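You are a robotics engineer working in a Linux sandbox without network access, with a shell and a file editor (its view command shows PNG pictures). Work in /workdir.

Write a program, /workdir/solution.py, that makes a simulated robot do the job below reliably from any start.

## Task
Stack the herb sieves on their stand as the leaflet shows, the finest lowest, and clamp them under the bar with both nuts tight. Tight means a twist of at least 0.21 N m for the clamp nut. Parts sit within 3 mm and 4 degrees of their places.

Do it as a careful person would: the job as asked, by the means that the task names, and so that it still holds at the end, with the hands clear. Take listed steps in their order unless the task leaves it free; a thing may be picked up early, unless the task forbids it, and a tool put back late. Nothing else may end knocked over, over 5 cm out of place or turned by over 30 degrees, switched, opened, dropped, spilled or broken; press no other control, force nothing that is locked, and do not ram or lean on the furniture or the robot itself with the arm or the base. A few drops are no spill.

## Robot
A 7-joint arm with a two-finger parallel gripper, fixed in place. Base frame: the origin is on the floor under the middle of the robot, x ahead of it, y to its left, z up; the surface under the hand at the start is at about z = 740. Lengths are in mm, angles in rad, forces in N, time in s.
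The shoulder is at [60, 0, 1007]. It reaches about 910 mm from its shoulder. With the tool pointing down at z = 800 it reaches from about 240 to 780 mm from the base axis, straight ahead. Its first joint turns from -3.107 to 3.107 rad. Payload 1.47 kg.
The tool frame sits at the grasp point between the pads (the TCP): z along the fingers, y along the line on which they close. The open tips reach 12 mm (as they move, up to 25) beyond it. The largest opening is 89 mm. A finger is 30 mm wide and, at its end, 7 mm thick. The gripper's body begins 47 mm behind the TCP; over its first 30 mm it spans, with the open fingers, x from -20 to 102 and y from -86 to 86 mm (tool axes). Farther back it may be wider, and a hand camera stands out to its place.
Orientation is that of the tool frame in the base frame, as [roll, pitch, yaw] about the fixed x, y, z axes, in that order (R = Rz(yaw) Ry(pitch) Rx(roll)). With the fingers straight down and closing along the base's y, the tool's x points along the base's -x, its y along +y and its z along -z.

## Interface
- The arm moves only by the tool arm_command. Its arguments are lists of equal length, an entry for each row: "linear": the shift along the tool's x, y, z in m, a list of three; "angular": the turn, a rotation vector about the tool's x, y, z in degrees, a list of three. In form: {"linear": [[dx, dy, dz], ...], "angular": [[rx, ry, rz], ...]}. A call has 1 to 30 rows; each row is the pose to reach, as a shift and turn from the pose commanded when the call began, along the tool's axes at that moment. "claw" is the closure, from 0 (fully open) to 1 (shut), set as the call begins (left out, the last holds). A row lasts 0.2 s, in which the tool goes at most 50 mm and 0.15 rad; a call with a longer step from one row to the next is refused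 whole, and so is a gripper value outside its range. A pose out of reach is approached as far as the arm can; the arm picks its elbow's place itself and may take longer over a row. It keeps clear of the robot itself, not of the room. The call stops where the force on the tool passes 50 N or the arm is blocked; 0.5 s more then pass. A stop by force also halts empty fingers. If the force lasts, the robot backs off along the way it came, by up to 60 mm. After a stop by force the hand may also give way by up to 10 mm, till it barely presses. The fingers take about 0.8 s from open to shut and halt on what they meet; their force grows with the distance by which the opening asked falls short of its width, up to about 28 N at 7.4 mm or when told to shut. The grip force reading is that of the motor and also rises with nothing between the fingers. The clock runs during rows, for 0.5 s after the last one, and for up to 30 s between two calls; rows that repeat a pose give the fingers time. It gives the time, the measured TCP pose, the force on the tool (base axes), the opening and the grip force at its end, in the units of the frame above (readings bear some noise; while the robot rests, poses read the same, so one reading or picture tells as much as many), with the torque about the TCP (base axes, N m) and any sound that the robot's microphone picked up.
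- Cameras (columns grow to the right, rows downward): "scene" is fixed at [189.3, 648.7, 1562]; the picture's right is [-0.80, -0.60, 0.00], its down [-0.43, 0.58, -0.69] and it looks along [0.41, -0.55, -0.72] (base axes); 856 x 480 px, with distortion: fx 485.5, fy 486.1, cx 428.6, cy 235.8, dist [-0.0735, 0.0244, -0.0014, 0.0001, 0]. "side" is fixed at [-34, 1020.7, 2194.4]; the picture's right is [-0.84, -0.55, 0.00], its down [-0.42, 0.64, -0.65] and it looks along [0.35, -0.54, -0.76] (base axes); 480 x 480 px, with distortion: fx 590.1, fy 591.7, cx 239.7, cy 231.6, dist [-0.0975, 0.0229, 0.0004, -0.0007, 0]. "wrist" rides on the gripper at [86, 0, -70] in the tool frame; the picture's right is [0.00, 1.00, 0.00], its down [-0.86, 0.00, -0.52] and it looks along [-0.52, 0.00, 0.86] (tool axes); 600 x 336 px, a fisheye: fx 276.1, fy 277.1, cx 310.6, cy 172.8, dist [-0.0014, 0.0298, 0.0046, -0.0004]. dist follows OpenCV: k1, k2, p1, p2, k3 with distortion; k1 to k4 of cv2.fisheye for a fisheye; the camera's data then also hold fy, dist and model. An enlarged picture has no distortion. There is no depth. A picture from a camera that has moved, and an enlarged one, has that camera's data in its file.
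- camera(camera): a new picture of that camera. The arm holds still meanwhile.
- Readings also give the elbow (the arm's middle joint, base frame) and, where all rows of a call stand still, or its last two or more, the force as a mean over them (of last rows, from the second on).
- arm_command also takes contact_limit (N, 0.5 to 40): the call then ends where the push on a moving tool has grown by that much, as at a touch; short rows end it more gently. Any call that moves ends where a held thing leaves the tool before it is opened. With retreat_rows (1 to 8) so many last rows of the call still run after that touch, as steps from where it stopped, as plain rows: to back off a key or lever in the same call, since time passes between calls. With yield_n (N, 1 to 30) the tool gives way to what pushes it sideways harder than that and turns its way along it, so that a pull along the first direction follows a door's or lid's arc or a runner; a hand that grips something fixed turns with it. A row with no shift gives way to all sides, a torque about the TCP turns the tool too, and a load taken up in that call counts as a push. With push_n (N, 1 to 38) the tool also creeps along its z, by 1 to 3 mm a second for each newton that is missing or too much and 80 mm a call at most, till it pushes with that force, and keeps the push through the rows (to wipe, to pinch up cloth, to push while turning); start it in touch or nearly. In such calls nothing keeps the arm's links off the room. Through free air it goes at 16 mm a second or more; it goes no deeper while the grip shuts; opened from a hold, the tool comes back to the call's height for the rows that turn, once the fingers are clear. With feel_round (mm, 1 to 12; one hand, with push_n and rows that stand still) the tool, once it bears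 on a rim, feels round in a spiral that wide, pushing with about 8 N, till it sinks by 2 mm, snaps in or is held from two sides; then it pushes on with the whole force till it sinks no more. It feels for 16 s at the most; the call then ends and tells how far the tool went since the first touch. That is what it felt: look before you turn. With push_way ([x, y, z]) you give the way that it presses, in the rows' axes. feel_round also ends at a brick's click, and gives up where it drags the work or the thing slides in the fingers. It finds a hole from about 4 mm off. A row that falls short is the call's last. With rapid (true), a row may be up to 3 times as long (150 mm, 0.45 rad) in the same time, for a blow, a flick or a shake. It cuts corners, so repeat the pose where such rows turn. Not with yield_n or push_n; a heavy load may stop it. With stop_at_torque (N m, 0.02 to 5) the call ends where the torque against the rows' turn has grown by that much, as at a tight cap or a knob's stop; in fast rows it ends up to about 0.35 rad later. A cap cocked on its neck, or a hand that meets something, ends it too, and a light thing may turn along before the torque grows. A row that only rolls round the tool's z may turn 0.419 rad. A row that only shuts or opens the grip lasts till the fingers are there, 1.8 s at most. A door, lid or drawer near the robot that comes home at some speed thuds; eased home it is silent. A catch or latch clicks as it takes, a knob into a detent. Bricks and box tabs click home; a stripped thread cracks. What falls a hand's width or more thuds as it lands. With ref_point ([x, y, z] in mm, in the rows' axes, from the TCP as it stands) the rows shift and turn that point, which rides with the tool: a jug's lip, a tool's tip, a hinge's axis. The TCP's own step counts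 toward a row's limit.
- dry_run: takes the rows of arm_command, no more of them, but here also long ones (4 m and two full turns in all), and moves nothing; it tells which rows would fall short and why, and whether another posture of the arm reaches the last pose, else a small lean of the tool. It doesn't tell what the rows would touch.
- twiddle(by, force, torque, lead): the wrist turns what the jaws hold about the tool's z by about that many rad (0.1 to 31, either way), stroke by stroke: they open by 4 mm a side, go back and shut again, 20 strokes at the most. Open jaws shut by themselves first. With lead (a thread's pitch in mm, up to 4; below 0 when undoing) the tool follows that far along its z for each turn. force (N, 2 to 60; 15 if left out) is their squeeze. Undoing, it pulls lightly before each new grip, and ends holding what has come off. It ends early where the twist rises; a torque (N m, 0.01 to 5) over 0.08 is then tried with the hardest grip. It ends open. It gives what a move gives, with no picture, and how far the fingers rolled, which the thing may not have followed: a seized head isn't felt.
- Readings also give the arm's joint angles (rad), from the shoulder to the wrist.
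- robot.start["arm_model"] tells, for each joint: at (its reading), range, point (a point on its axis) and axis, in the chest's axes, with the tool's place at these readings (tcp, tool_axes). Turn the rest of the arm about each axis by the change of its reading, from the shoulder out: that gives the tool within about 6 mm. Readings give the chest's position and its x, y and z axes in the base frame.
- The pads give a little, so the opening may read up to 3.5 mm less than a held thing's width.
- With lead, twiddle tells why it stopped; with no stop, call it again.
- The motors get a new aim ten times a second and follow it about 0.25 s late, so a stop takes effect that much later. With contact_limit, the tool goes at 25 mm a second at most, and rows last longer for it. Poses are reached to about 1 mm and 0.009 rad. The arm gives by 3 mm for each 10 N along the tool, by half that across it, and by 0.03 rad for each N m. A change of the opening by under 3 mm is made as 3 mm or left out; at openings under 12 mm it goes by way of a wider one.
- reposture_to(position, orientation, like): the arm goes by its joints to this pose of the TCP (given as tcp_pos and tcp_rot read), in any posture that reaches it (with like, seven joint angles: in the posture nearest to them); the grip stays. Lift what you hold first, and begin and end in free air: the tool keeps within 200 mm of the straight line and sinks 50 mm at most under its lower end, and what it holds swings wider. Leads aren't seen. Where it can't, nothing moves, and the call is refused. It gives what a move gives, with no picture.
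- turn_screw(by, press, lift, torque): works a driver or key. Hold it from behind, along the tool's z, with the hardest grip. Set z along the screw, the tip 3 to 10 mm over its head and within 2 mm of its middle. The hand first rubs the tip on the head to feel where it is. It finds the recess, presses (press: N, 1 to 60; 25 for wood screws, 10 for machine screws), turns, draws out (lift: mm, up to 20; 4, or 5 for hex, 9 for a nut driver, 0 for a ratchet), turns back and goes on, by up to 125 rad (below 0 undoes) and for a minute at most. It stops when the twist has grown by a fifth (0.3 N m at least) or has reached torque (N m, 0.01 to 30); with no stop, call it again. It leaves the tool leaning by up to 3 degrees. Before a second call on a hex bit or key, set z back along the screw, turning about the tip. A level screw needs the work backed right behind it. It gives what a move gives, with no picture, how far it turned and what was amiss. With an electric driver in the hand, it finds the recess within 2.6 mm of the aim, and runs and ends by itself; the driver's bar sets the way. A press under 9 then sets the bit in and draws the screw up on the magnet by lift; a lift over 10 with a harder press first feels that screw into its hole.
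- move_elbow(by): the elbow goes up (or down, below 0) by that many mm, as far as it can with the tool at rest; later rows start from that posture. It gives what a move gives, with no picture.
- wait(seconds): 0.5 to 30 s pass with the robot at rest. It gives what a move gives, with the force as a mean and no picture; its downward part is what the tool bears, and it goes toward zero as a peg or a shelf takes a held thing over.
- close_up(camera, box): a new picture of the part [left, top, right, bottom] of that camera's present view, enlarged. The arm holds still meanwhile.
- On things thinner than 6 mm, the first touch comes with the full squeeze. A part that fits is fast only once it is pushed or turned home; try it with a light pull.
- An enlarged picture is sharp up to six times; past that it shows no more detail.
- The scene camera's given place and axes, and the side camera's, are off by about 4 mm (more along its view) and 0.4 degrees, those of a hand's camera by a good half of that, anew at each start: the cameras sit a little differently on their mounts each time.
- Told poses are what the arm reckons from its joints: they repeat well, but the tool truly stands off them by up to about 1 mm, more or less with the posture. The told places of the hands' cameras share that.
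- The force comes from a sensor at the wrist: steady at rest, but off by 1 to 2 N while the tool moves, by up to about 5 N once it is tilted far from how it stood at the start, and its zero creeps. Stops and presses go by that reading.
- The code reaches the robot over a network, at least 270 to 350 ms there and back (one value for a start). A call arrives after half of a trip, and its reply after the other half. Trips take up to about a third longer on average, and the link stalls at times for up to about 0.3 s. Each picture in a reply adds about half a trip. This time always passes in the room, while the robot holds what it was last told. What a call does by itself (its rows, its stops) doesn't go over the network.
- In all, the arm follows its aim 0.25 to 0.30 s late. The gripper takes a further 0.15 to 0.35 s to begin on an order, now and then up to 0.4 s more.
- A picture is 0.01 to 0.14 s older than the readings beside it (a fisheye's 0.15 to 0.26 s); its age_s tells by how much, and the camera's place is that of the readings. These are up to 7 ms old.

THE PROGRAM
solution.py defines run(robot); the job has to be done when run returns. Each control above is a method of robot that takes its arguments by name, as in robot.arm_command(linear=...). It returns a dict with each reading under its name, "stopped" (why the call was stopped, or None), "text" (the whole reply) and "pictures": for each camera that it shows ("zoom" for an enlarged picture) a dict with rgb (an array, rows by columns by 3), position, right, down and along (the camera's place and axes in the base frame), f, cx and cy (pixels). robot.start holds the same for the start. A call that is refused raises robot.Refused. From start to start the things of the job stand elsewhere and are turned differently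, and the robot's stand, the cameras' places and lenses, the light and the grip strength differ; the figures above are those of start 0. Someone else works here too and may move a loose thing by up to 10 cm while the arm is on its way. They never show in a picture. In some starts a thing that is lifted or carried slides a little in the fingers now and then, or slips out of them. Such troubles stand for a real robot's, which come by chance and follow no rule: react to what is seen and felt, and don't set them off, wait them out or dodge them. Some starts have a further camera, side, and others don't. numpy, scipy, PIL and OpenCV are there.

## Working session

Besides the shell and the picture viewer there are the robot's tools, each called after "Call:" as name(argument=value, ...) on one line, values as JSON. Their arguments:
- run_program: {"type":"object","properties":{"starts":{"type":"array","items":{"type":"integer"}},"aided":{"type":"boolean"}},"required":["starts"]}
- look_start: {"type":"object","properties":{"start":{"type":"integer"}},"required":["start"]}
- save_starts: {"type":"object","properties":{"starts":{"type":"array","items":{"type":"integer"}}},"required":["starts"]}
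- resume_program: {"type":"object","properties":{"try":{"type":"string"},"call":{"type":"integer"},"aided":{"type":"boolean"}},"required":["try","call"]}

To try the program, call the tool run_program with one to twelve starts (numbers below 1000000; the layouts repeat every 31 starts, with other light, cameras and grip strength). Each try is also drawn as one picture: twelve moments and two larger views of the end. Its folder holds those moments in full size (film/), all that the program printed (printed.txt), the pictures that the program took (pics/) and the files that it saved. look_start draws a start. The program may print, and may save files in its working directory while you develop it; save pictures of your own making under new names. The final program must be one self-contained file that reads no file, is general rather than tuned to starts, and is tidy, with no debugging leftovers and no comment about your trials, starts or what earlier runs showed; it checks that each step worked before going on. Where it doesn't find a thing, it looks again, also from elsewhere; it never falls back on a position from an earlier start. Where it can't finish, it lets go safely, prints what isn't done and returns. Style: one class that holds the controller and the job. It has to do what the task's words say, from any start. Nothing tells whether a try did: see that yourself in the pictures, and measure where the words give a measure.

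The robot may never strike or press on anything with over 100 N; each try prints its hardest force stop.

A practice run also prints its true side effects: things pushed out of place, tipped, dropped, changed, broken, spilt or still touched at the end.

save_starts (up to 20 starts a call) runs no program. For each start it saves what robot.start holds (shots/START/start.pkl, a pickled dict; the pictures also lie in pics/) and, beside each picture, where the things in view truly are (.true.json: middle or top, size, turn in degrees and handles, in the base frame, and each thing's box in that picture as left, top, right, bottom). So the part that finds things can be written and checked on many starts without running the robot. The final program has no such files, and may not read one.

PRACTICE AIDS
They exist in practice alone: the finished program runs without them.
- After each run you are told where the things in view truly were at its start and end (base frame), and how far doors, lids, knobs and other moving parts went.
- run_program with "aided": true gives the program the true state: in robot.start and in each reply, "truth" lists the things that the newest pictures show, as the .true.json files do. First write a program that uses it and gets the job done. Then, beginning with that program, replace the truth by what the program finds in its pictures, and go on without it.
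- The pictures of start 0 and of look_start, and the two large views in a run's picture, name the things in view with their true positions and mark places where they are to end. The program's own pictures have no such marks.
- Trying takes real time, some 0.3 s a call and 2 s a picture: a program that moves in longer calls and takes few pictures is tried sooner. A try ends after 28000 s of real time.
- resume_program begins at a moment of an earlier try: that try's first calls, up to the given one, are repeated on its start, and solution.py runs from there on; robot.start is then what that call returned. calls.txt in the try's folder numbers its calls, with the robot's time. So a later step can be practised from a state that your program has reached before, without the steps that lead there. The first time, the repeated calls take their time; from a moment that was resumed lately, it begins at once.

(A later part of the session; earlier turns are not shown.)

```bash
cd /workdir && cp dev/sol.py solution.py && wc -l solution.py && sed -n 1,260p solution.py
```

```text
1038 solution.py
"""Stacks the herb sieves on their stand and clamps them under the bar with both nuts.

Lengths are in mm and angles in degrees. A pose is a 4 x 4 matrix; a thing's frame sits in the middle of its foot.
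"""
import itertools

import cv2
import numpy as np
from numpy.linalg import inv, norm
from scipy.ndimage import gaussian_filter1d
from scipy.optimize import least_squares
from scipy.spatial.transform import Rotation


def pose(position=(0, 0, 0), turn=(0, 0, 0)):
    T = np.eye(4)
    T[:3, :3] = Rotation.from_rotvec(turn, degrees=True).as_matrix()
    T[:3, 3] = position
    return T


def hand(position, yaw, lean=0.0):
    """The tool pointing down, its camera toward yaw and its fingers leaning that way."""
    return pose(position, (0, 0, yaw)) @ pose(turn=(180, 0, 0)) @ pose(turn=(0, lean, 0))


def raised(T, by):
    return pose((0, 0, by)) @ T


def moved(T, points):
    return np.asarray(points, float) @ T[:3, :3].T + T[:3, 3]


def turn_of(T):
    return Rotation.from_matrix(T[:3, :3]).as_rotvec(degrees=True)


def heading(T):
    return np.degrees(np.arctan2(T[1, 0], T[0, 0]))


def slant(T):
    return np.degrees(np.arccos(min(1.0, abs(T[2, 2]))))


def propped(T):
    """Whether a thing at this pose stands off the table."""
    return T[2, 3] > TABLE + 3


def wrapped(angle):
    return (angle + 180) % 360 - 180


def circle(radius, z, facing=0, upward=0, x=0.0):
    """Outline samples of a level circle: point, way along it, and the way from which it shows (0: from all)."""
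    a = np.linspace(0, 2 * np.pi, max(16, int(1.6 * radius)), endpoint=False)
    c, s, o = np.cos(a), np.sin(a), np.zeros_like(a)
    return np.c_[x + radius * c, radius * s, z + o, -s, c, o, facing * c, facing * s, upward + o]


def rounded(length, width, corner, z, facing):
    """Outline samples of a level rectangle with round corners."""
    a, b = length / 2 - corner, width / 2 - corner
    arcs = circle(corner, z, facing)
    arcs[:, :2] += np.where(arcs[:, :2] >= 0, 1, -1) * [a, b]
    xs, ys = np.linspace(-a, a, int(a / 2) + 1), np.linspace(-b, b, int(b / 1.5) + 2)
    sides = [(x, s * width / 2, z, 1, 0, 0, 0, s * facing, 0) for s in (1, -1) for x in xs]
    ends = [(s * length / 2, y, z, 0, 1, 0, s * facing, 0, 0) for s in (1, -1) for y in ys]
    return np.vstack([arcs, sides, ends])


def carried(T, outline):
    return np.c_[moved(T, outline[:, :3]), outline[:, 3:6] @ T[:3, :3].T, outline[:, 6:] @ T[:3, :3].T]


def beyond(x, y, length, width, corner):
    """How far a point lies outside a rectangle with round corners (below 0: inside)."""
    u, v = abs(x) - length / 2 + corner, abs(y) - width / 2 + corner
    return np.hypot(np.maximum(u, 0), np.maximum(v, 0)) + np.minimum(np.maximum(u, v), 0) - corner


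def ring(inner, outer):
    return lambda x, y: (np.hypot(x, y) >= inner) & (np.hypot(x, y) <= outer)


def band(length, width, inner, outer, across=0):
    return lambda x, y: abs(beyond(x, y - across, length, width, 0) - (inner + outer) / 2) <= (outer - inner) / 2


def filled(box, step):
    """Points on a box (x from, to, y from, to, z from, to)."""
    axes = [np.linspace(box[i], box[i + 1], int(np.ceil((box[i + 1] - box[i]) / step)) + 1) for i in (0, 2, 4)]
    points = np.stack(np.meshgrid(*axes), -1).reshape(-1, 3)
    return points[((points == points.min(0)) | (points == points.max(0))).any(1)]


def finger_tip(opening):
    """How far the fingers reach beyond the grasp point at this opening."""
    return np.sqrt(55 ** 2 - (opening / 2 - 9) ** 2) - 30


def finger_boxes(opening):
    """Both fingers as boxes in the tool's frame."""
    h, tip = opening / 2, finger_tip(opening)
    one = np.array([(-16, 16, h, h + 8, tip - 22, tip), (-16, 16, h, h + 15, tip - 40, tip - 18),
                    (-12, 12, h, h + 28, tip - 58, tip - 38), (-12, 12, h, h + 44, -80, tip - 54)])
    return np.vstack([one, one[:, [0, 1, 3, 2, 4, 5]] * [1, 1, -1, -1, 1, 1]])


def project(view, points):
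    """The pixels of points in a picture of the hand's fisheye camera."""
    c = (points - view['T'][:3, 3]) @ view['T'][:3, :3]
    k = view['dist']
    r = np.hypot(c[..., 0], c[..., 1]) + 1e-9
    t = np.minimum(np.arctan2(r, c[..., 2]), 1.6)
    q = t * t
    g = t * (1 + q * (k[0] + q * (k[1] + q * (k[2] + q * k[3])))) / r
    return np.stack([view['f'] * c[..., 0] * g + view['cx'], view['fy'] * c[..., 1] * g + view['cy']], -1)


def sample(image, uv):
    flat = np.clip(uv, -9, 9999).astype(np.float32).reshape(-1, uv.shape[-2], 2)
    out = cv2.remap(image, flat[..., 0], flat[..., 1], cv2.INTER_LINEAR)
    return out.reshape(uv.shape[:-1] + image.shape[2:])


def masked(view, bodies):
    """The view without the pixels that these convex bodies, given as points, cover."""
    hidden = np.zeros(view['seen'].shape, np.uint8)
    for points in bodies:
        cv2.fillConvexPoly(hidden, cv2.convexHull(np.round(project(view, points)).astype(np.int32)), 1)
    return dict(view, seen=view['seen'] * (1 - cv2.dilate(hidden, np.ones((5, 5), np.uint8))))


TABLE = 740.0
SIEVES = ('blue', 'green', 'yellow', 'red')
CUPS = ('pan',) + SIEVES
ROD, ROD_TOP, BAR_TOP, PITCH = 70.0, 185.0, 174.6, 1.25
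# Twists in N m: at which running a nut down ends, the least that counts as tight, and at which tightening ends.
SNUG, TIGHT, AMPLE = 0.2, 0.23, 0.3
# Height of each part's foot over the table once it is seated, in the leaflet's order.
SEAT = dict(pan=19.0, blue=45.0, green=71.0, yellow=97.0, red=123.0, lid=149.5, bar=160.0, nut=182.0)
# Length, width, corner radius and height.
SIZE = dict({cup: (100, 100, 50, 33) for cup in CUPS}, lid=(100, 100, 50, 11), bar=(172, 32, 12, 15),
            nut=(30, 30, 15, 16), stand=(184, 124, 16, 18))
# The ways in which a dropped nut may lie, as its pose over the table.
LIE = dict(nut=pose(), edgewise=pose((10.75, 0, 14.5), (0, -90, 0)), overturned=pose((0, 0, 16), (0, 180, 0)))
# The leaning grips from which a quarter turn of the hand brings a lying nut to its next lie.
QUARTER_TURN = dict(overturned=(hand((0, 0, 5.25), 0, 60) @ pose((10.6, 0, -23.9)), 'edgewise'),
                    edgewise=(hand((0, 0, 14.5), 0, 60) @ pose((1, 0, -23.3)), 'nut'))
# The ways in which a dropped part may rest on another thing: the rise of its top, its tilt and the way of that.
PROPPED = [(17, 0, 0), (33, 0, 0)] + [(0.7 * tilt, tilt, way) for tilt in (11, 23, 35) for way in range(0, 360, 40)]
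NOT_ROUND = ('stand', 'bar', 'edgewise')
# Width between the pads, opening on the way in, and height of the finger ends over the part's foot.
GRIP = dict(dict.fromkeys(CUPS, (5.2, 22, 16.5)), lid=(18, 44, 14.5), bar=(32, 56, 4),
            **dict.fromkeys(LIE, (29.6, 52, 4)))
# The sideways offsets at which a part is lowered in turn, until it goes home.
OFFSETS = [(0, 0), (0, 0), (1, 0), (-1, 0), (0, 1), (0, -1), (1.4, 1.4), (-1.4, -1.4), (1.4, -1.4), (-1.4, 1.4)]
# Radius of the middle of a cup's wall, by which it is held.
WALL = 47.6
# The gripper's body, the wrist and the camera as boxes in the tool's frame.
HAND_BOXES = [(-24, 24, -52, 52, -85, -47), (-40, 40, -52, 52, -150, -85), (-46, 46, -46, 46, -290, -150),
              (78, 110, -15, 15, -98, -64), (36, 100, -10, 10, -150, -95), (-66, -30, -24, 24, -145, -88)]
ARM_REACH, TOOL_LENGTH, WRIST_OFFSET = 640.0, 247.0, 76.0
CAMERA_MOUNT = pose((85.6, 0, -69.6), (0, -31.15, 0)) @ pose(turn=(0, 0, 90))

# The edges that each thing shows; some show only on its far or its near side.
FAR, ANY, NEAR = -1, 0, 1
CUP_OUTLINE = np.vstack([circle(50, 33), circle(47.6, 33), circle(50, 7, NEAR)])
OUTLINE = dict(
    {cup: CUP_OUTLINE for cup in CUPS},
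    lid=np.vstack([circle(49.6, 10.5), circle(8.6, 33, FAR), circle(9, 10.5, NEAR)]),
    bar=np.vstack([rounded(172, 32, 12, 15, FAR), rounded(172, 32, 12, 0, NEAR)]),
    nut=np.vstack([circle(14.3, 16), circle(4.85, 16)]),
    overturned=carried(LIE['overturned'], np.vstack([circle(14.3, 5.5), circle(8.5, 0), circle(4.85, 0)])),
    edgewise=carried(LIE['edgewise'], np.vstack([
        circle(14.6, 16, NEAR), circle(14.6, 5.5, NEAR), circle(8.5, 0, NEAR, -2),
        circle(4.85, 16, upward=1), circle(4.85, 0, upward=-1)])),
    stand=np.vstack([rounded(184, 124, 16, 17.3, FAR), circle(47.1, 25.6, NEAR), circle(53.6, 25.6, FAR)]))
# With its floor, the outline of a cup also tells its tilt.
DEEP_OUTLINE = dict(OUTLINE, **dict.fromkeys(CUPS, np.vstack([CUP_OUTLINE, circle(43, 8, FAR), circle(43, 2, FAR)])))
STAND_FOOT = rounded(184, 124, 16, 2, NEAR)
TIPS = [circle(3, ROD_TOP, x=x) for x in (ROD, -ROD)]
RODS = [filled((x - 4, x + 4, -4, 4, z, z + 40), 40) for x in (ROD, -ROD) for z in range(25, 180, 40)]
# What things look like from above: regions at a height, each with a colour that it has (1) or lacks (-1).
PATTERN = dict(
    stand=[('dark', 1, 17, band(184, 124, -99, -6)), ('dark', -1, 10, band(184, 124, 12, 24))],
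    leaflet=[('grey', 1, 0, band(420, 40, -99, 0, -24)), ('wood', 1, 0, band(420, 24, -99, 0, 16)),
             ('wood', 1, 0, lambda x, y: (abs(abs(x) - 235) < 14) & (abs(y) < 14))],
    **{colour: [(colour, 1, 33, ring(44, 49)), (colour, 1, 12, ring(43, 49)), (colour, -1, 20, ring(66, 74))]
       for colour in SIEVES},
    lid=[('black', 1, 22, ring(0, 6)), ('metal', 1, 10, ring(26, 45)), ('metal', -1, 10, ring(56, 64))],
    bar=[('black', 1, 15, band(172, 32, -99, -4)), ('black', -1, 8, band(172, 32, 10, 18))],
    pan=[('metal', 1, 33, ring(0, 14)), ('metal', 1, 33, ring(14, 45)), ('metal', -1, 25, ring(62, 70))],
    nut=[('grey', 1, 16, ring(7, 12)), ('grey', -1, 16, ring(20, 28))],
    edgewise=[('metal', 1, 15, ring(0, 7)), ('wood', 1, 8, ring(24, 32))])
# The grid on the table over which the patterns are matched.
CELL = 3.0
MAP_X, MAP_Y = np.mgrid[200:1000:CELL, -750:750:CELL]


class SieveStacker:
    """Finds the parts with the hand's camera, stacks them on the stand and tightens the nuts."""

    def __init__(self, robot):
        self.robot = robot
        self.state = robot.start
        self.shoulder = np.add(robot.start['chest position'], robot.start['arm_model']['point'][0])
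        self.tool = self.reading()
        self.fix = np.eye(4)
        self.body = np.vstack([filled(box, 14) for box in HAND_BOXES])
        self.stand = self.leaflet = self.held = self.in_hand = None
        self.stand_lost = False
        self.loose = []
        self.stacked = []
        self.nuts = {}
        self.dropped = {}

    # ---------------------------------------------------------------- moving

    def reading(self):
        return pose(self.state['tcp_pos'], Rotation.from_euler('xyz', self.state['tcp_rot']).as_rotvec(degrees=True))

    def call(self, control, aim=None, **arguments):
        """Runs a control. False if it was refused, stopped or fell short.

        Keeps track of the commanded pose, which is steadier than the read one."""
        try:
            self.state = getattr(self.robot, control)(**arguments)
        except self.robot.Refused:
            return False
        start, self.tool = self.tool, self.reading()
        if aim is not None:
            way = aim[:3, 3] - start[:3, 3]
            if self.state['stopped']:
                aim = pose(way * (way @ (self.tool - aim)[:3, 3]) / (way @ way + 1e-9)) @ aim
            error = inv(aim) @ self.tool
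            shift, turn = norm(error[:3, 3]), norm(turn_of(error))
            if shift > 12 or turn > 6:
                return False
            if shift < 6 and turn < 1.5:
                self.tool = aim
        return not self.state['stopped']

    def bearing(self, T):
        return np.degrees(np.arctan2(*(T[:3, 3] - self.shoulder)[1::-1]))

    def roll(self, T):
        """How far the last joint has to turn the camera away from facing outward."""
        middle = -np.degrees(self.state['joint angles'][6]) / 8
        return middle + wrapped(heading(T) - self.bearing(T) - middle)

    def follow(self, poses, rows=30, **options):
        """Goes through these tool poses, one a row. False if a call was stopped."""
        for first in range(0, len(poses), rows):
            batch = poses[first:first + rows]
            steps = [inv(self.tool) @ T for T in batch]
            if not self.call('arm_command', batch[-1], linear=[(T[:3, 3] / 1000).tolist() for T in steps],
```

```bash
cd /workdir && sed -n 260,640p solution.py
```

```text
            if not self.call('arm_command', batch[-1], linear=[(T[:3, 3] / 1000).tolist() for T in steps],
                             angular=[turn_of(T).tolist() for T in steps], **options):
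                return False
        return True

    def line(self, start, goal, step, swing):
        """Poses on the straight way, at most step and swing apart, rolling the way that the last joint allows."""
        roll = self.roll(goal) - self.roll(start)
        yaw = roll + self.bearing(goal) - self.bearing(start)
        lean = turn_of(inv(pose(turn=(0, 0, yaw)) @ start) @ goal)
        shift = goal[:3, 3] - start[:3, 3]
        count = int(max(norm(shift) / step, (abs(yaw) + norm(lean)) / swing)) + 1
        return [pose(start[:3, 3] + k * shift, (0, 0, k * yaw)) @ pose(-start[:3, 3]) @ start @ pose(turn=k * lean)
                for k in np.linspace(0, 1, count + 1)[1:]]

    def move(self, goal, **options):
        poses = self.line(self.tool, goal, *((30, 7) if self.held else (45, 8)))
        return self.follow(poses, rows=22, **options)

    def feel(self, goal, limit, step=5.0):
        """Moves slowly toward goal. True if it touched something on the way."""
        return not self.follow(self.line(self.tool, goal, step, 3), contact_limit=limit)

    def spin(self, angle):
        """Rolls the tool about its own axis."""
        turns = np.linspace(0, angle, int(abs(angle) / 20) + 2)[1:]
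        self.follow([self.tool @ pose(turn=(0, 0, turn)) for turn in turns], rows=8)

    def set_fingers(self, opening):
        self.follow([self.tool] * 2, claw=float(np.clip(1 - opening / 89, 0, 1)))

    def holding(self):
        return self.held is not None and abs(self.state['opening'] - GRIP[self.held][0]) < 3.5

    def wrist(self, T):
        """Where the arm's wrist stands when it is as near to the shoulder as it can be."""
        back = T[:3, 3] - TOOL_LENGTH * T[:3, 2]
        across = np.cross(T[:3, 2], np.cross(self.shoulder - back, T[:3, 2]))
        return back + WRIST_OFFSET * across / norm(across)

    def stretch(self, T):
        return norm(self.wrist(T) - self.shoulder)

    def reachable(self, T):
        return self.stretch(T) < ARM_REACH and abs(self.roll(T)) < 155

    def obstacles(self, without=None):
        """The things on the table as upright prisms: a pose and a size each."""
        things = [thing for thing in self.loose if thing is not without] + [('stand', self.stand)]
        things += [(kind, self.seat(kind)) for kind in self.stacked]
        prisms = [(T, SIZE[kind]) for kind, T in things] + [(T, (18, 18, 9, 33)) for kind, T in things if kind == 'lid']
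        prisms += [(self.stand @ pose((x, 0, 0)), (8, 8, 4, ROD_TOP)) for x in (ROD, -ROD)]
        if self.stand_lost:
            prisms.append((self.stand, (360, 330, 150, ROD_TOP)))
        return prisms + [(self.seat('nut', x), SIZE['nut']) for x in self.nuts]

    def gaps(self, points, without=None):
        """How far each point is from the nearest thing on the table."""
        gaps = np.full(len(points), 200.0)
        for T, size in self.obstacles(without):
            x, y, z = moved(inv(T), points).T
            gaps = np.minimum(gaps, np.maximum(beyond(x, y, *size[:3]), z - size[3]))
        if self.leaflet is not None:
            x, y, z = moved(inv(self.leaflet), points).T
            gaps = np.minimum(gaps, np.maximum.reduce([abs(x) - 235, 0.9 * (y + z / 2), z - 270]))
        return gaps

    @staticmethod
    def hull(kind):
        length, width, corner, height = SIZE[kind]
        return np.vstack([rounded(length, width, corner, z, ANY)[:, :3] for z in (0, height)])

    def clearance(self, poses, opening, without=None):
        """The least gap that hand, forearm and held part keep to the things on the table at these tool poses."""
        points = [self.body] + [filled(box, 9) for box in finger_boxes(opening)]
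        if self.held:
            points.append(moved(self.in_hand, self.hull(self.held)))
        points = np.vstack([moved(T, np.vstack(points)) for T in poses])
        arm = np.vstack([np.linspace(self.wrist(T), self.shoulder, 20)[:10] for T in poses])
        return min(self.gaps(points[points[:, 2] < TABLE + 300], without).min(initial=200),
                   self.gaps(arm, without).min() - 50)

    def passable(self, start, goal):
        poses = [start] + self.line(start, goal, 18, 9)
        within_reach = max(map(self.stretch, poses)) < max(ARM_REACH, self.stretch(self.tool) + 2)
        return within_reach and self.clearance(poses, self.state['opening']) > 10

    def crossing(self, start, goal):
        """The corners of a way that goes up, across and down, no higher than it has to, or None."""
        if self.passable(start, goal):
            return [goal]
        low, high = sorted((start[2, 3], goal[2, 3]))
        for z in np.r_[np.arange(high, TABLE + 380, 20), np.arange(high - 30, low, -30), low]:
            corners = [raised(T, z - T[2, 3]) for T in (start, goal)]
            if self.passable(*corners):
                return corners + [goal]
        return None

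    def travel(self, *goals):
        """Goes over and round the things on the table to whichever of these poses is easiest to get to."""
        start, routes = self.tool, []
        for goal in filter(self.reachable, goals):
            aside = 140 * goal[:3, 1] * [1, 1, 0]
            inward = [pose((self.shoulder - T[:3, 3]) * [0.25, 0.25, 0]) @ T for T in (start, goal)]
            for via in ([], [pose(aside) @ goal], [pose(-aside) @ goal], inward[:1], inward[1:]):
                stops = [start] + via + [goal]
                legs = [self.crossing(a, b) for a, b in zip(stops, stops[1:])]
                if all(legs):
                    corners = sum(legs, [])
                    climb = max(T[2, 3] for T in corners + [start]) - max(start[2, 3], goal[2, 3])
                    routes.append((climb + 40 * len(via) + 0.15 * abs(self.roll(goal)), corners))
                    if climb <= 40:
                        break
        if not routes:
            raise RuntimeError('there is no free way for the arm')
        corners = min(routes, key=lambda route: route[0])[1]
        return all(self.move(corner) for corner in corners if norm(corner - self.tool) > 2 or corner is corners[-1])

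    def rise(self):
        """Takes the empty hand straight up, out of the way of everything."""
        start = self.tool
        poses = []
        for z in np.arange(start[2, 3] + 30, TABLE + 320, 30):
            T = raised(poses[-1] if poses else start, 30)
            for _ in range(6):
                if self.stretch(T) > ARM_REACH:
                    T = pose((self.shoulder - T[:3, 3]) * [0.007, 0.007, 0]) @ T
            poses.append(T)
        self.follow(poses)

    def swing_to(self, goal):
        """Takes the empty hand to a high pose, with the elbow straight up."""
        self.rise()
        like = np.radians([self.bearing(goal), 0, 0, 100, 0, 60, -self.roll(goal)])
        if not self.call('reposture_to', goal, position=goal[:3, 3].tolist(), like=like.tolist(),
                         orientation=Rotation.from_matrix(goal[:3, :3]).as_euler('xyz').tolist()):
            self.move(goal)

    def look_down(self, T, height):
        """A picture from above a place."""
        way = (T[:3, 3] - self.shoulder)[:2]
        place = self.shoulder[:2] + way * np.clip(norm(way) - 70, 330, 590) / norm(way)
        self.swing_to(hand((*place, TABLE + height), self.bearing(T), 31))
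        return self.look()

    # ---------------------------------------------------------------- seeing

    @staticmethod
    def camera_pose(picture):
        T = np.eye(4)
        T[:3] = np.transpose([picture['right'], picture['down'], picture['along'], picture['position']])
        return T

    def look(self):
        """Takes a picture, and draws the tool's pose toward the one that the camera's data tell."""
        view = self.view_of(self.robot.camera(camera='wrist')['pictures']['wrist'])
        error = inv(self.tool) @ view['tool']
        self.tool = self.tool @ pose(0.6 * error[:3, 3], 0.6 * turn_of(error))
        return view

    def view_of(self, picture):
        """A picture of the hand's camera with its corrected pose, its colours, and the fingers masked out."""
        told = self.camera_pose(picture)
        rows, cols = np.indices(picture['rgb'].shape[:2])
        seen = (np.hypot(cols - picture['cx'], rows - picture['cy']) < 1.05 * picture['f']).astype(np.float32)
        seen[:3] = seen[-3:] = seen[:, :3] = seen[:, -3:] = 0
        view = dict(picture, rgb=picture['rgb'].astype(np.float32), told=told, T=told @ self.fix, seen=seen,
                    tool=told @ inv(CAMERA_MOUNT))
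        view = masked(view, [moved(view['tool'], filled(box, 15)) for box in finger_boxes(self.state['opening'])])
        return dict(view, colours=self.colours(view))

    @staticmethod
    def colours(view):
        """For each colour a picture of how well each pixel has it, from -1 to 1, judged against the table's wood."""
        log = np.log(cv2.GaussianBlur(view['rgb'], (0, 0), 0.7) + 4)
        a, b, light = log[..., 0] - log[..., 1], log[..., 1] - log[..., 2], log.mean(2)
        table = (view['seen'] > 0) & (a > 0.14) & (a < 0.5) & (b > 0.22) & (b < 0.7)
        if table.any():
            a, b, light = (x - np.median(x[table]) for x in (a, b, light))
        greyness, tint = -(0.24 * a + 0.36 * b) / 0.187, abs(0.36 * a - 0.24 * b) / 0.433
        neutral = np.minimum.reduce([(greyness - 0.5) / 0.15, (1.8 - greyness) / 0.2, (0.17 - tint) / 0.05])
        margins = dict(
            wood=np.minimum(0.17 - np.hypot(a, 0.8 * b), light + 1.1) / 0.06,
            grey=np.minimum(neutral, (light + 0.55) / 0.15),
            metal=np.minimum(neutral, (light + 0.95) / 0.15),
            dark=np.minimum((greyness - 0.45) / 0.15, (-0.15 - light) / 0.15),
            black=np.minimum((greyness - 0.3) / 0.15, (-0.5 - light) / 0.15),
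            blue=np.minimum(-0.55 - b, -0.3 - a) / 0.08,
            green=np.minimum(-0.42 - a, b + 0.3) / 0.08,
            yellow=np.minimum.reduce([b - 0.25, 0.15 - a, a + 0.33]) / 0.08,
            red=(a - 0.25) / 0.08)
        return {name: (np.clip(margin, -1, 1) * view['seen']).astype(np.float32) for name, margin in margins.items()}

    @staticmethod
    def candidates(view, kind, floor=TABLE):
        """The places at a height that match a thing's pattern, best first, each with its score."""
        maps = [sample(view['colours'][colour], project(view, np.dstack([MAP_X, MAP_Y, 0 * MAP_X + floor + z]))) * sign
                for colour, sign, z, _ in PATTERN[kind]]
        yaws, half = dict(bar=(range(0, 180, 6), 108), stand=(range(0, 180, 6), 147),
                          leaflet=(range(60, 121, 3), 255)).get(kind, ([0], 75))
        u, v = np.mgrid[-half:half + 1:CELL, -half:half + 1:CELL]
        scores = []
        for yaw in np.radians(yaws):
            x, y = np.cos(yaw) * u + np.sin(yaw) * v, np.cos(yaw) * v - np.sin(yaw) * u
            kernels = [region(x, y) / region(x, y).sum() for *_, region in PATTERN[kind]]
            parts = [cv2.filter2D(m, -1, k, borderType=cv2.BORDER_CONSTANT) for m, k in zip(maps, kernels)]
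            scores.append((np.mean(parts, 0) + np.min(parts, 0)) / 2)
        score, turn = np.max(scores, 0), np.argmax(scores, 0)
        found = []
        while score.max() > 0.3 and len(found) < 8:
            cell = np.unravel_index(score.argmax(), score.shape)
            found.append((score[cell], pose((MAP_X[cell], MAP_Y[cell], floor), (0, 0, yaws[turn[cell]]))))
            score[np.hypot(MAP_X - MAP_X[cell], MAP_Y - MAP_Y[cell]) < (28 if kind == 'nut' else 70)] = -1
        return found

    @staticmethod
    def showing(view, outline, T):
        """The samples of an outline that the thing's own body leaves in sight."""
        return outline[((moved(inv(T), view['T'][:3, 3]) - outline[:, :3]) * outline[:, 6:]).sum(1) >= 0]

    def edges(self, view, outline, T, reach):
        """For each outline sample the strongest edge within reach (pixels) along its normal."""
        outline = self.showing(view, outline, T)
        uv = project(view, moved(T, outline[:, :3]))
        along = project(view, moved(T, outline[:, :3] + 0.2 * outline[:, 3:6])) - uv
        along /= norm(along, axis=1)[:, None] + 1e-9
        normal = along[:, ::-1] * [1, -1]
        offsets = np.arange(-np.ceil(reach) - 3, np.ceil(reach) + 3.1, 0.5)
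        line = uv[:, None] + offsets[:, None] * normal[:, None]
        colour = sum(sample(view['rgb'], line + k * along[:, None]) for k in (-1.5, -0.5, 0.5, 1.5)) / 4
        slope = 2 * gaussian_filter1d(colour, 1.6, axis=1, order=1)
        grey = slope.mean(2, keepdims=True)
        strength = np.sqrt(grey[..., 0] ** 2 + 4 * ((slope - grey) ** 2).mean(2))
        peak = (strength >= np.roll(strength, 1, 1)) & (strength > np.roll(strength, -1, 1)) & (abs(offsets) <= reach)
        best = np.argmax(peak * strength * (1 - 0.5 * (offsets / reach) ** 2), 1).clip(1, len(offsets) - 2)
        i = np.arange(len(uv))
        a, b, c = strength[i, best - 1], strength[i, best], strength[i, best + 1]
        shift = offsets[best] + np.clip(0.25 * (a - c) / np.minimum(a - 2 * b + c, -1e-6), -0.5, 0.5)
        seen = sample(view['seen'], uv[None])[0] > 0.99
        weight = np.clip((b / (colour.mean((1, 2)) + 15) - 0.015) / 0.04, 0, 1) * peak[i, best] * seen
        return dict(view=view, points=outline[:, :3], uv=uv + shift[:, None] * normal, normal=normal,
                    weight=weight, seen=seen)

    @staticmethod
    def misfit(edges, T, fix=None):
        view = edges['view'] if fix is None else dict(edges['view'], T=edges['view']['told'] @ fix)
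        return ((project(view, moved(T, edges['points'])) - edges['uv']) * edges['normal']).sum(1) * edges['weight']

    def search(self, view, outline, T, spread):
        """Tries a grid of poses round T. Gives the offsets that lie best on the picture's edges, and its step."""
        outline = self.showing(view, outline, T)
        pixel = norm(moved(T, outline[:, :3].mean(0)) - view['T'][:3, 3]) / view['f']
        lever = np.repeat([1, np.radians(norm(outline[:, :2], axis=1).max())], 3)
        step = pixel
        while np.prod(2 * np.floor(spread * lever / step) + 1) > 3000:
            step *= 1.1
        grid = np.array(list(itertools.product(*[np.arange(-n, n + 1) * step / k
                                                 for n, k in zip(np.floor(spread * lever / step), lever)])))
        log = np.log(cv2.GaussianBlur(view['rgb'], (0, 0), 0.8) + 15)
        gy, gx = np.gradient(2 * log - log.mean(2, keepdims=True), axis=(0, 1))
        lie = np.dstack([(gy * gy - gx * gx).mean(2), -2 * (gx * gy).mean(2)])
        lie *= (view['seen'] / ((gx * gx + gy * gy).mean(2) + 0.06 ** 2))[..., None]
        lie = cv2.GaussianBlur(lie, (0, 0), 0.5 * step / pixel)
        turns = Rotation.from_rotvec(grid[:, 3:], degrees=True).as_matrix().transpose(0, 2, 1)
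        ahead = outline[:, :3] + 0.2 * outline[:, 3:6]
        uv, uv2 = (project(view, moved(T, p @ turns + grid[:, None, :3])) for p in (outline[:, :3], ahead))
        angle = 2 * np.arctan2(uv2[..., 1] - uv[..., 1], uv2[..., 0] - uv[..., 0])
        score = (sample(lie, uv) * np.dstack([np.cos(angle), np.sin(angle)])).sum(2).mean(1)
        best = []
        while len(best) < 3 and score.max() > 0:
            best.append(grid[score.argmax()])
            score[abs((grid - best[-1]) * lever).max(1) < 2.5 * step] = 0
        return best, step / pixel

    def fit(self, view, outline, T, spread):
        """Fits an outline that lies within spread (three shifts, three turns) of T.

        Gives the pose and the share of the outline that the picture bears out."""
        spread = np.array(spread, float)
        offsets, coarse = self.search(view, outline, T, spread)
        axes, fits = np.eye(6)[:, spread > 0], []

        def placed(x):
            return T @ pose(*np.split(axes @ x, 2))

        for x in np.array(offsets + [np.zeros(6)]) @ axes:
            for reach in (0.7 * coarse + 1.2, 1.8, 1.5):
                edges = self.edges(view, outline, placed(x), reach)
                x = least_squares(lambda x: np.r_[self.misfit(edges, placed(x)), x / (spread @ axes)], x,
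                                  loss='soft_l1', f_scale=0.3, xtol=1e-3).x
            closeness = np.exp(-(self.misfit(edges, placed(x)) / (edges['weight'] + 1e-6) / 1.2) ** 2)
            support = (closeness * np.minimum(2 * edges['weight'], 1)).sum()
            fits.append((placed(x), support / max(edges['seen'].sum(), 0.35 * len(closeness))))
        return max(fits, key=lambda fit: fit[1])

    def detect(self, views, kinds):
        """Looks for these kinds of things on the table and notes where they are. Gives the kinds that it saw."""
        seen = []
        for kind in [kind for kind in PATTERN if kind in kinds]:
            found = []
            for view in views:
                for score, T in self.candidates(view, kind):
                    if kind == 'leaflet':
                        found.append((score, T))
                    elif kind == 'stand' or self.vacant(T, kind):
                        T, share = self.fit(view, OUTLINE[kind], T, (12, 12, 0, 0, 0, 5 * (kind in NOT_ROUND)))
                        if share > (0.75 if kind in ('nut', 'lid') else 0.45):
                            found.append((score + share - norm(T[:2, 3] - view['T'][:2, 3]) / 1000, T))
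                for score, T in self.candidates(view, 'edgewise') if kind == 'nut' and 'bar' in self.stacked else []:
                    if score > 0.85 and self.gaps(np.linspace(raised(T, 60), view['T'], 40)[:, :3, 3]).min() > 20:
                        found.append((score, T))
            found = [T for _, T in sorted(found, key=lambda entry: -entry[0])]
            if not found:
                continue
            seen.append(kind)
            if kind in ('stand', 'leaflet'):
                setattr(self, kind, found[0])
                continue
            kept = []
            for T in found + [T for other, T in self.loose if other == kind]:
                if len(kept) < self.wanted(kind) and all(norm(T[:2, 3] - K[:2, 3]) > 26 for K in kept):
                    kept.append(T)
            self.loose = [thing for thing in self.loose if thing[0] != kind] + [(kind, T) for T in kept]
        return seen

    def vacant(self, T, kind):
        """Whether no thing of another kind is known to stand at this place."""
        others = [thing for thing in self.loose + [('stand', self.stand)] if thing[0] != kind and thing[1] is not None]
        if self.leaflet is not None:
            x, y, _ = moved(inv(self.leaflet), T[:3, 3])
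            if abs(x) < 200 and y < 0:
                return False
        return all(beyond(*moved(inv(K), T[:3, 3])[:2], *SIZE[other][:3]) > 6 for other, K in others)

    def wanted(self, kind):
        return 2 - len(self.nuts) if kind == 'nut' else int(kind not in self.stacked)

    def missing(self):
        kinds = [kind for kind, _ in self.loose]
        return [kind for kind in SEAT if kinds.count(kind) < self.wanted(kind)] + ['stand'] * (self.stand is None)

    def survey(self):
        """Looks the whole table over, and from further places while something is missing."""
        self.loose = []
        side = 1 if self.tool[1, 3] > 0 else -1
        views = []
        for x, lean, places in ((560, 31, (380, 0, -400)), (400, 25, (-250, 200)), (600, 40, (220, -220))):
            for y in places:
                self.swing_to(hand((x, side * y, TABLE + 375), 0, lean))
                views.append(self.look())
            self.detect(views, self.missing() + ['leaflet'] * (self.leaflet is None))
            if not self.missing():
                return

    def calibrate(self):
        """Finds the camera's true place on the hand from four views of the stand, taken from all sides."""
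        self.swing_to(hand((*self.stand[:2, 3], TABLE + 300), self.bearing(self.stand) - 135))
        found = []
        for roll in (-135, -45, 45, 135):
            self.move(hand((*self.stand[:2, 3], TABLE + 265), self.bearing(self.stand) + roll))
            view = self.look()
            T, share = self.fit(view, OUTLINE['stand'], self.stand, (16, 16, 6, 0, 0, 2))
            if share < 0.5:
                return False
            found.append(self.edges(view, OUTLINE['stand'], T, 2.0))
            for tip in TIPS:
                at, share = self.fit(view, tip, T, (4, 4, 0, 0, 0, 0))
                if share > 0.6:
                    found.append(self.edges(view, tip, at, 1.5))
        start, views = self.stand, list({id(edges['view']): edges['view'] for edges in found}.values())
        x, doubt = np.zeros(12), np.array([3, 3, 5, 0.3, 0.3, 0.3, 20, 20, 0.3, 0.15, 0.15, 5])

        def residuals(x):
            fix, stand = pose(x[:3], x[3:6]), start @ pose(x[6:9], x[9:])
            return np.concatenate([self.misfit(edges, stand, fix) for edges in found] + [x / doubt])

        for _ in range(3):
            x = least_squares(residuals, x, loss='soft_l1', f_scale=0.3).x
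            self.fix, self.stand = pose(x[:3], x[3:6]), start @ pose(x[6:9], x[9:])
            found = [self.edges(dict(view, T=view['told'] @ self.fix), np.vstack([OUTLINE['stand']] + TIPS),
                                self.stand, 1.5) for view in views]
```

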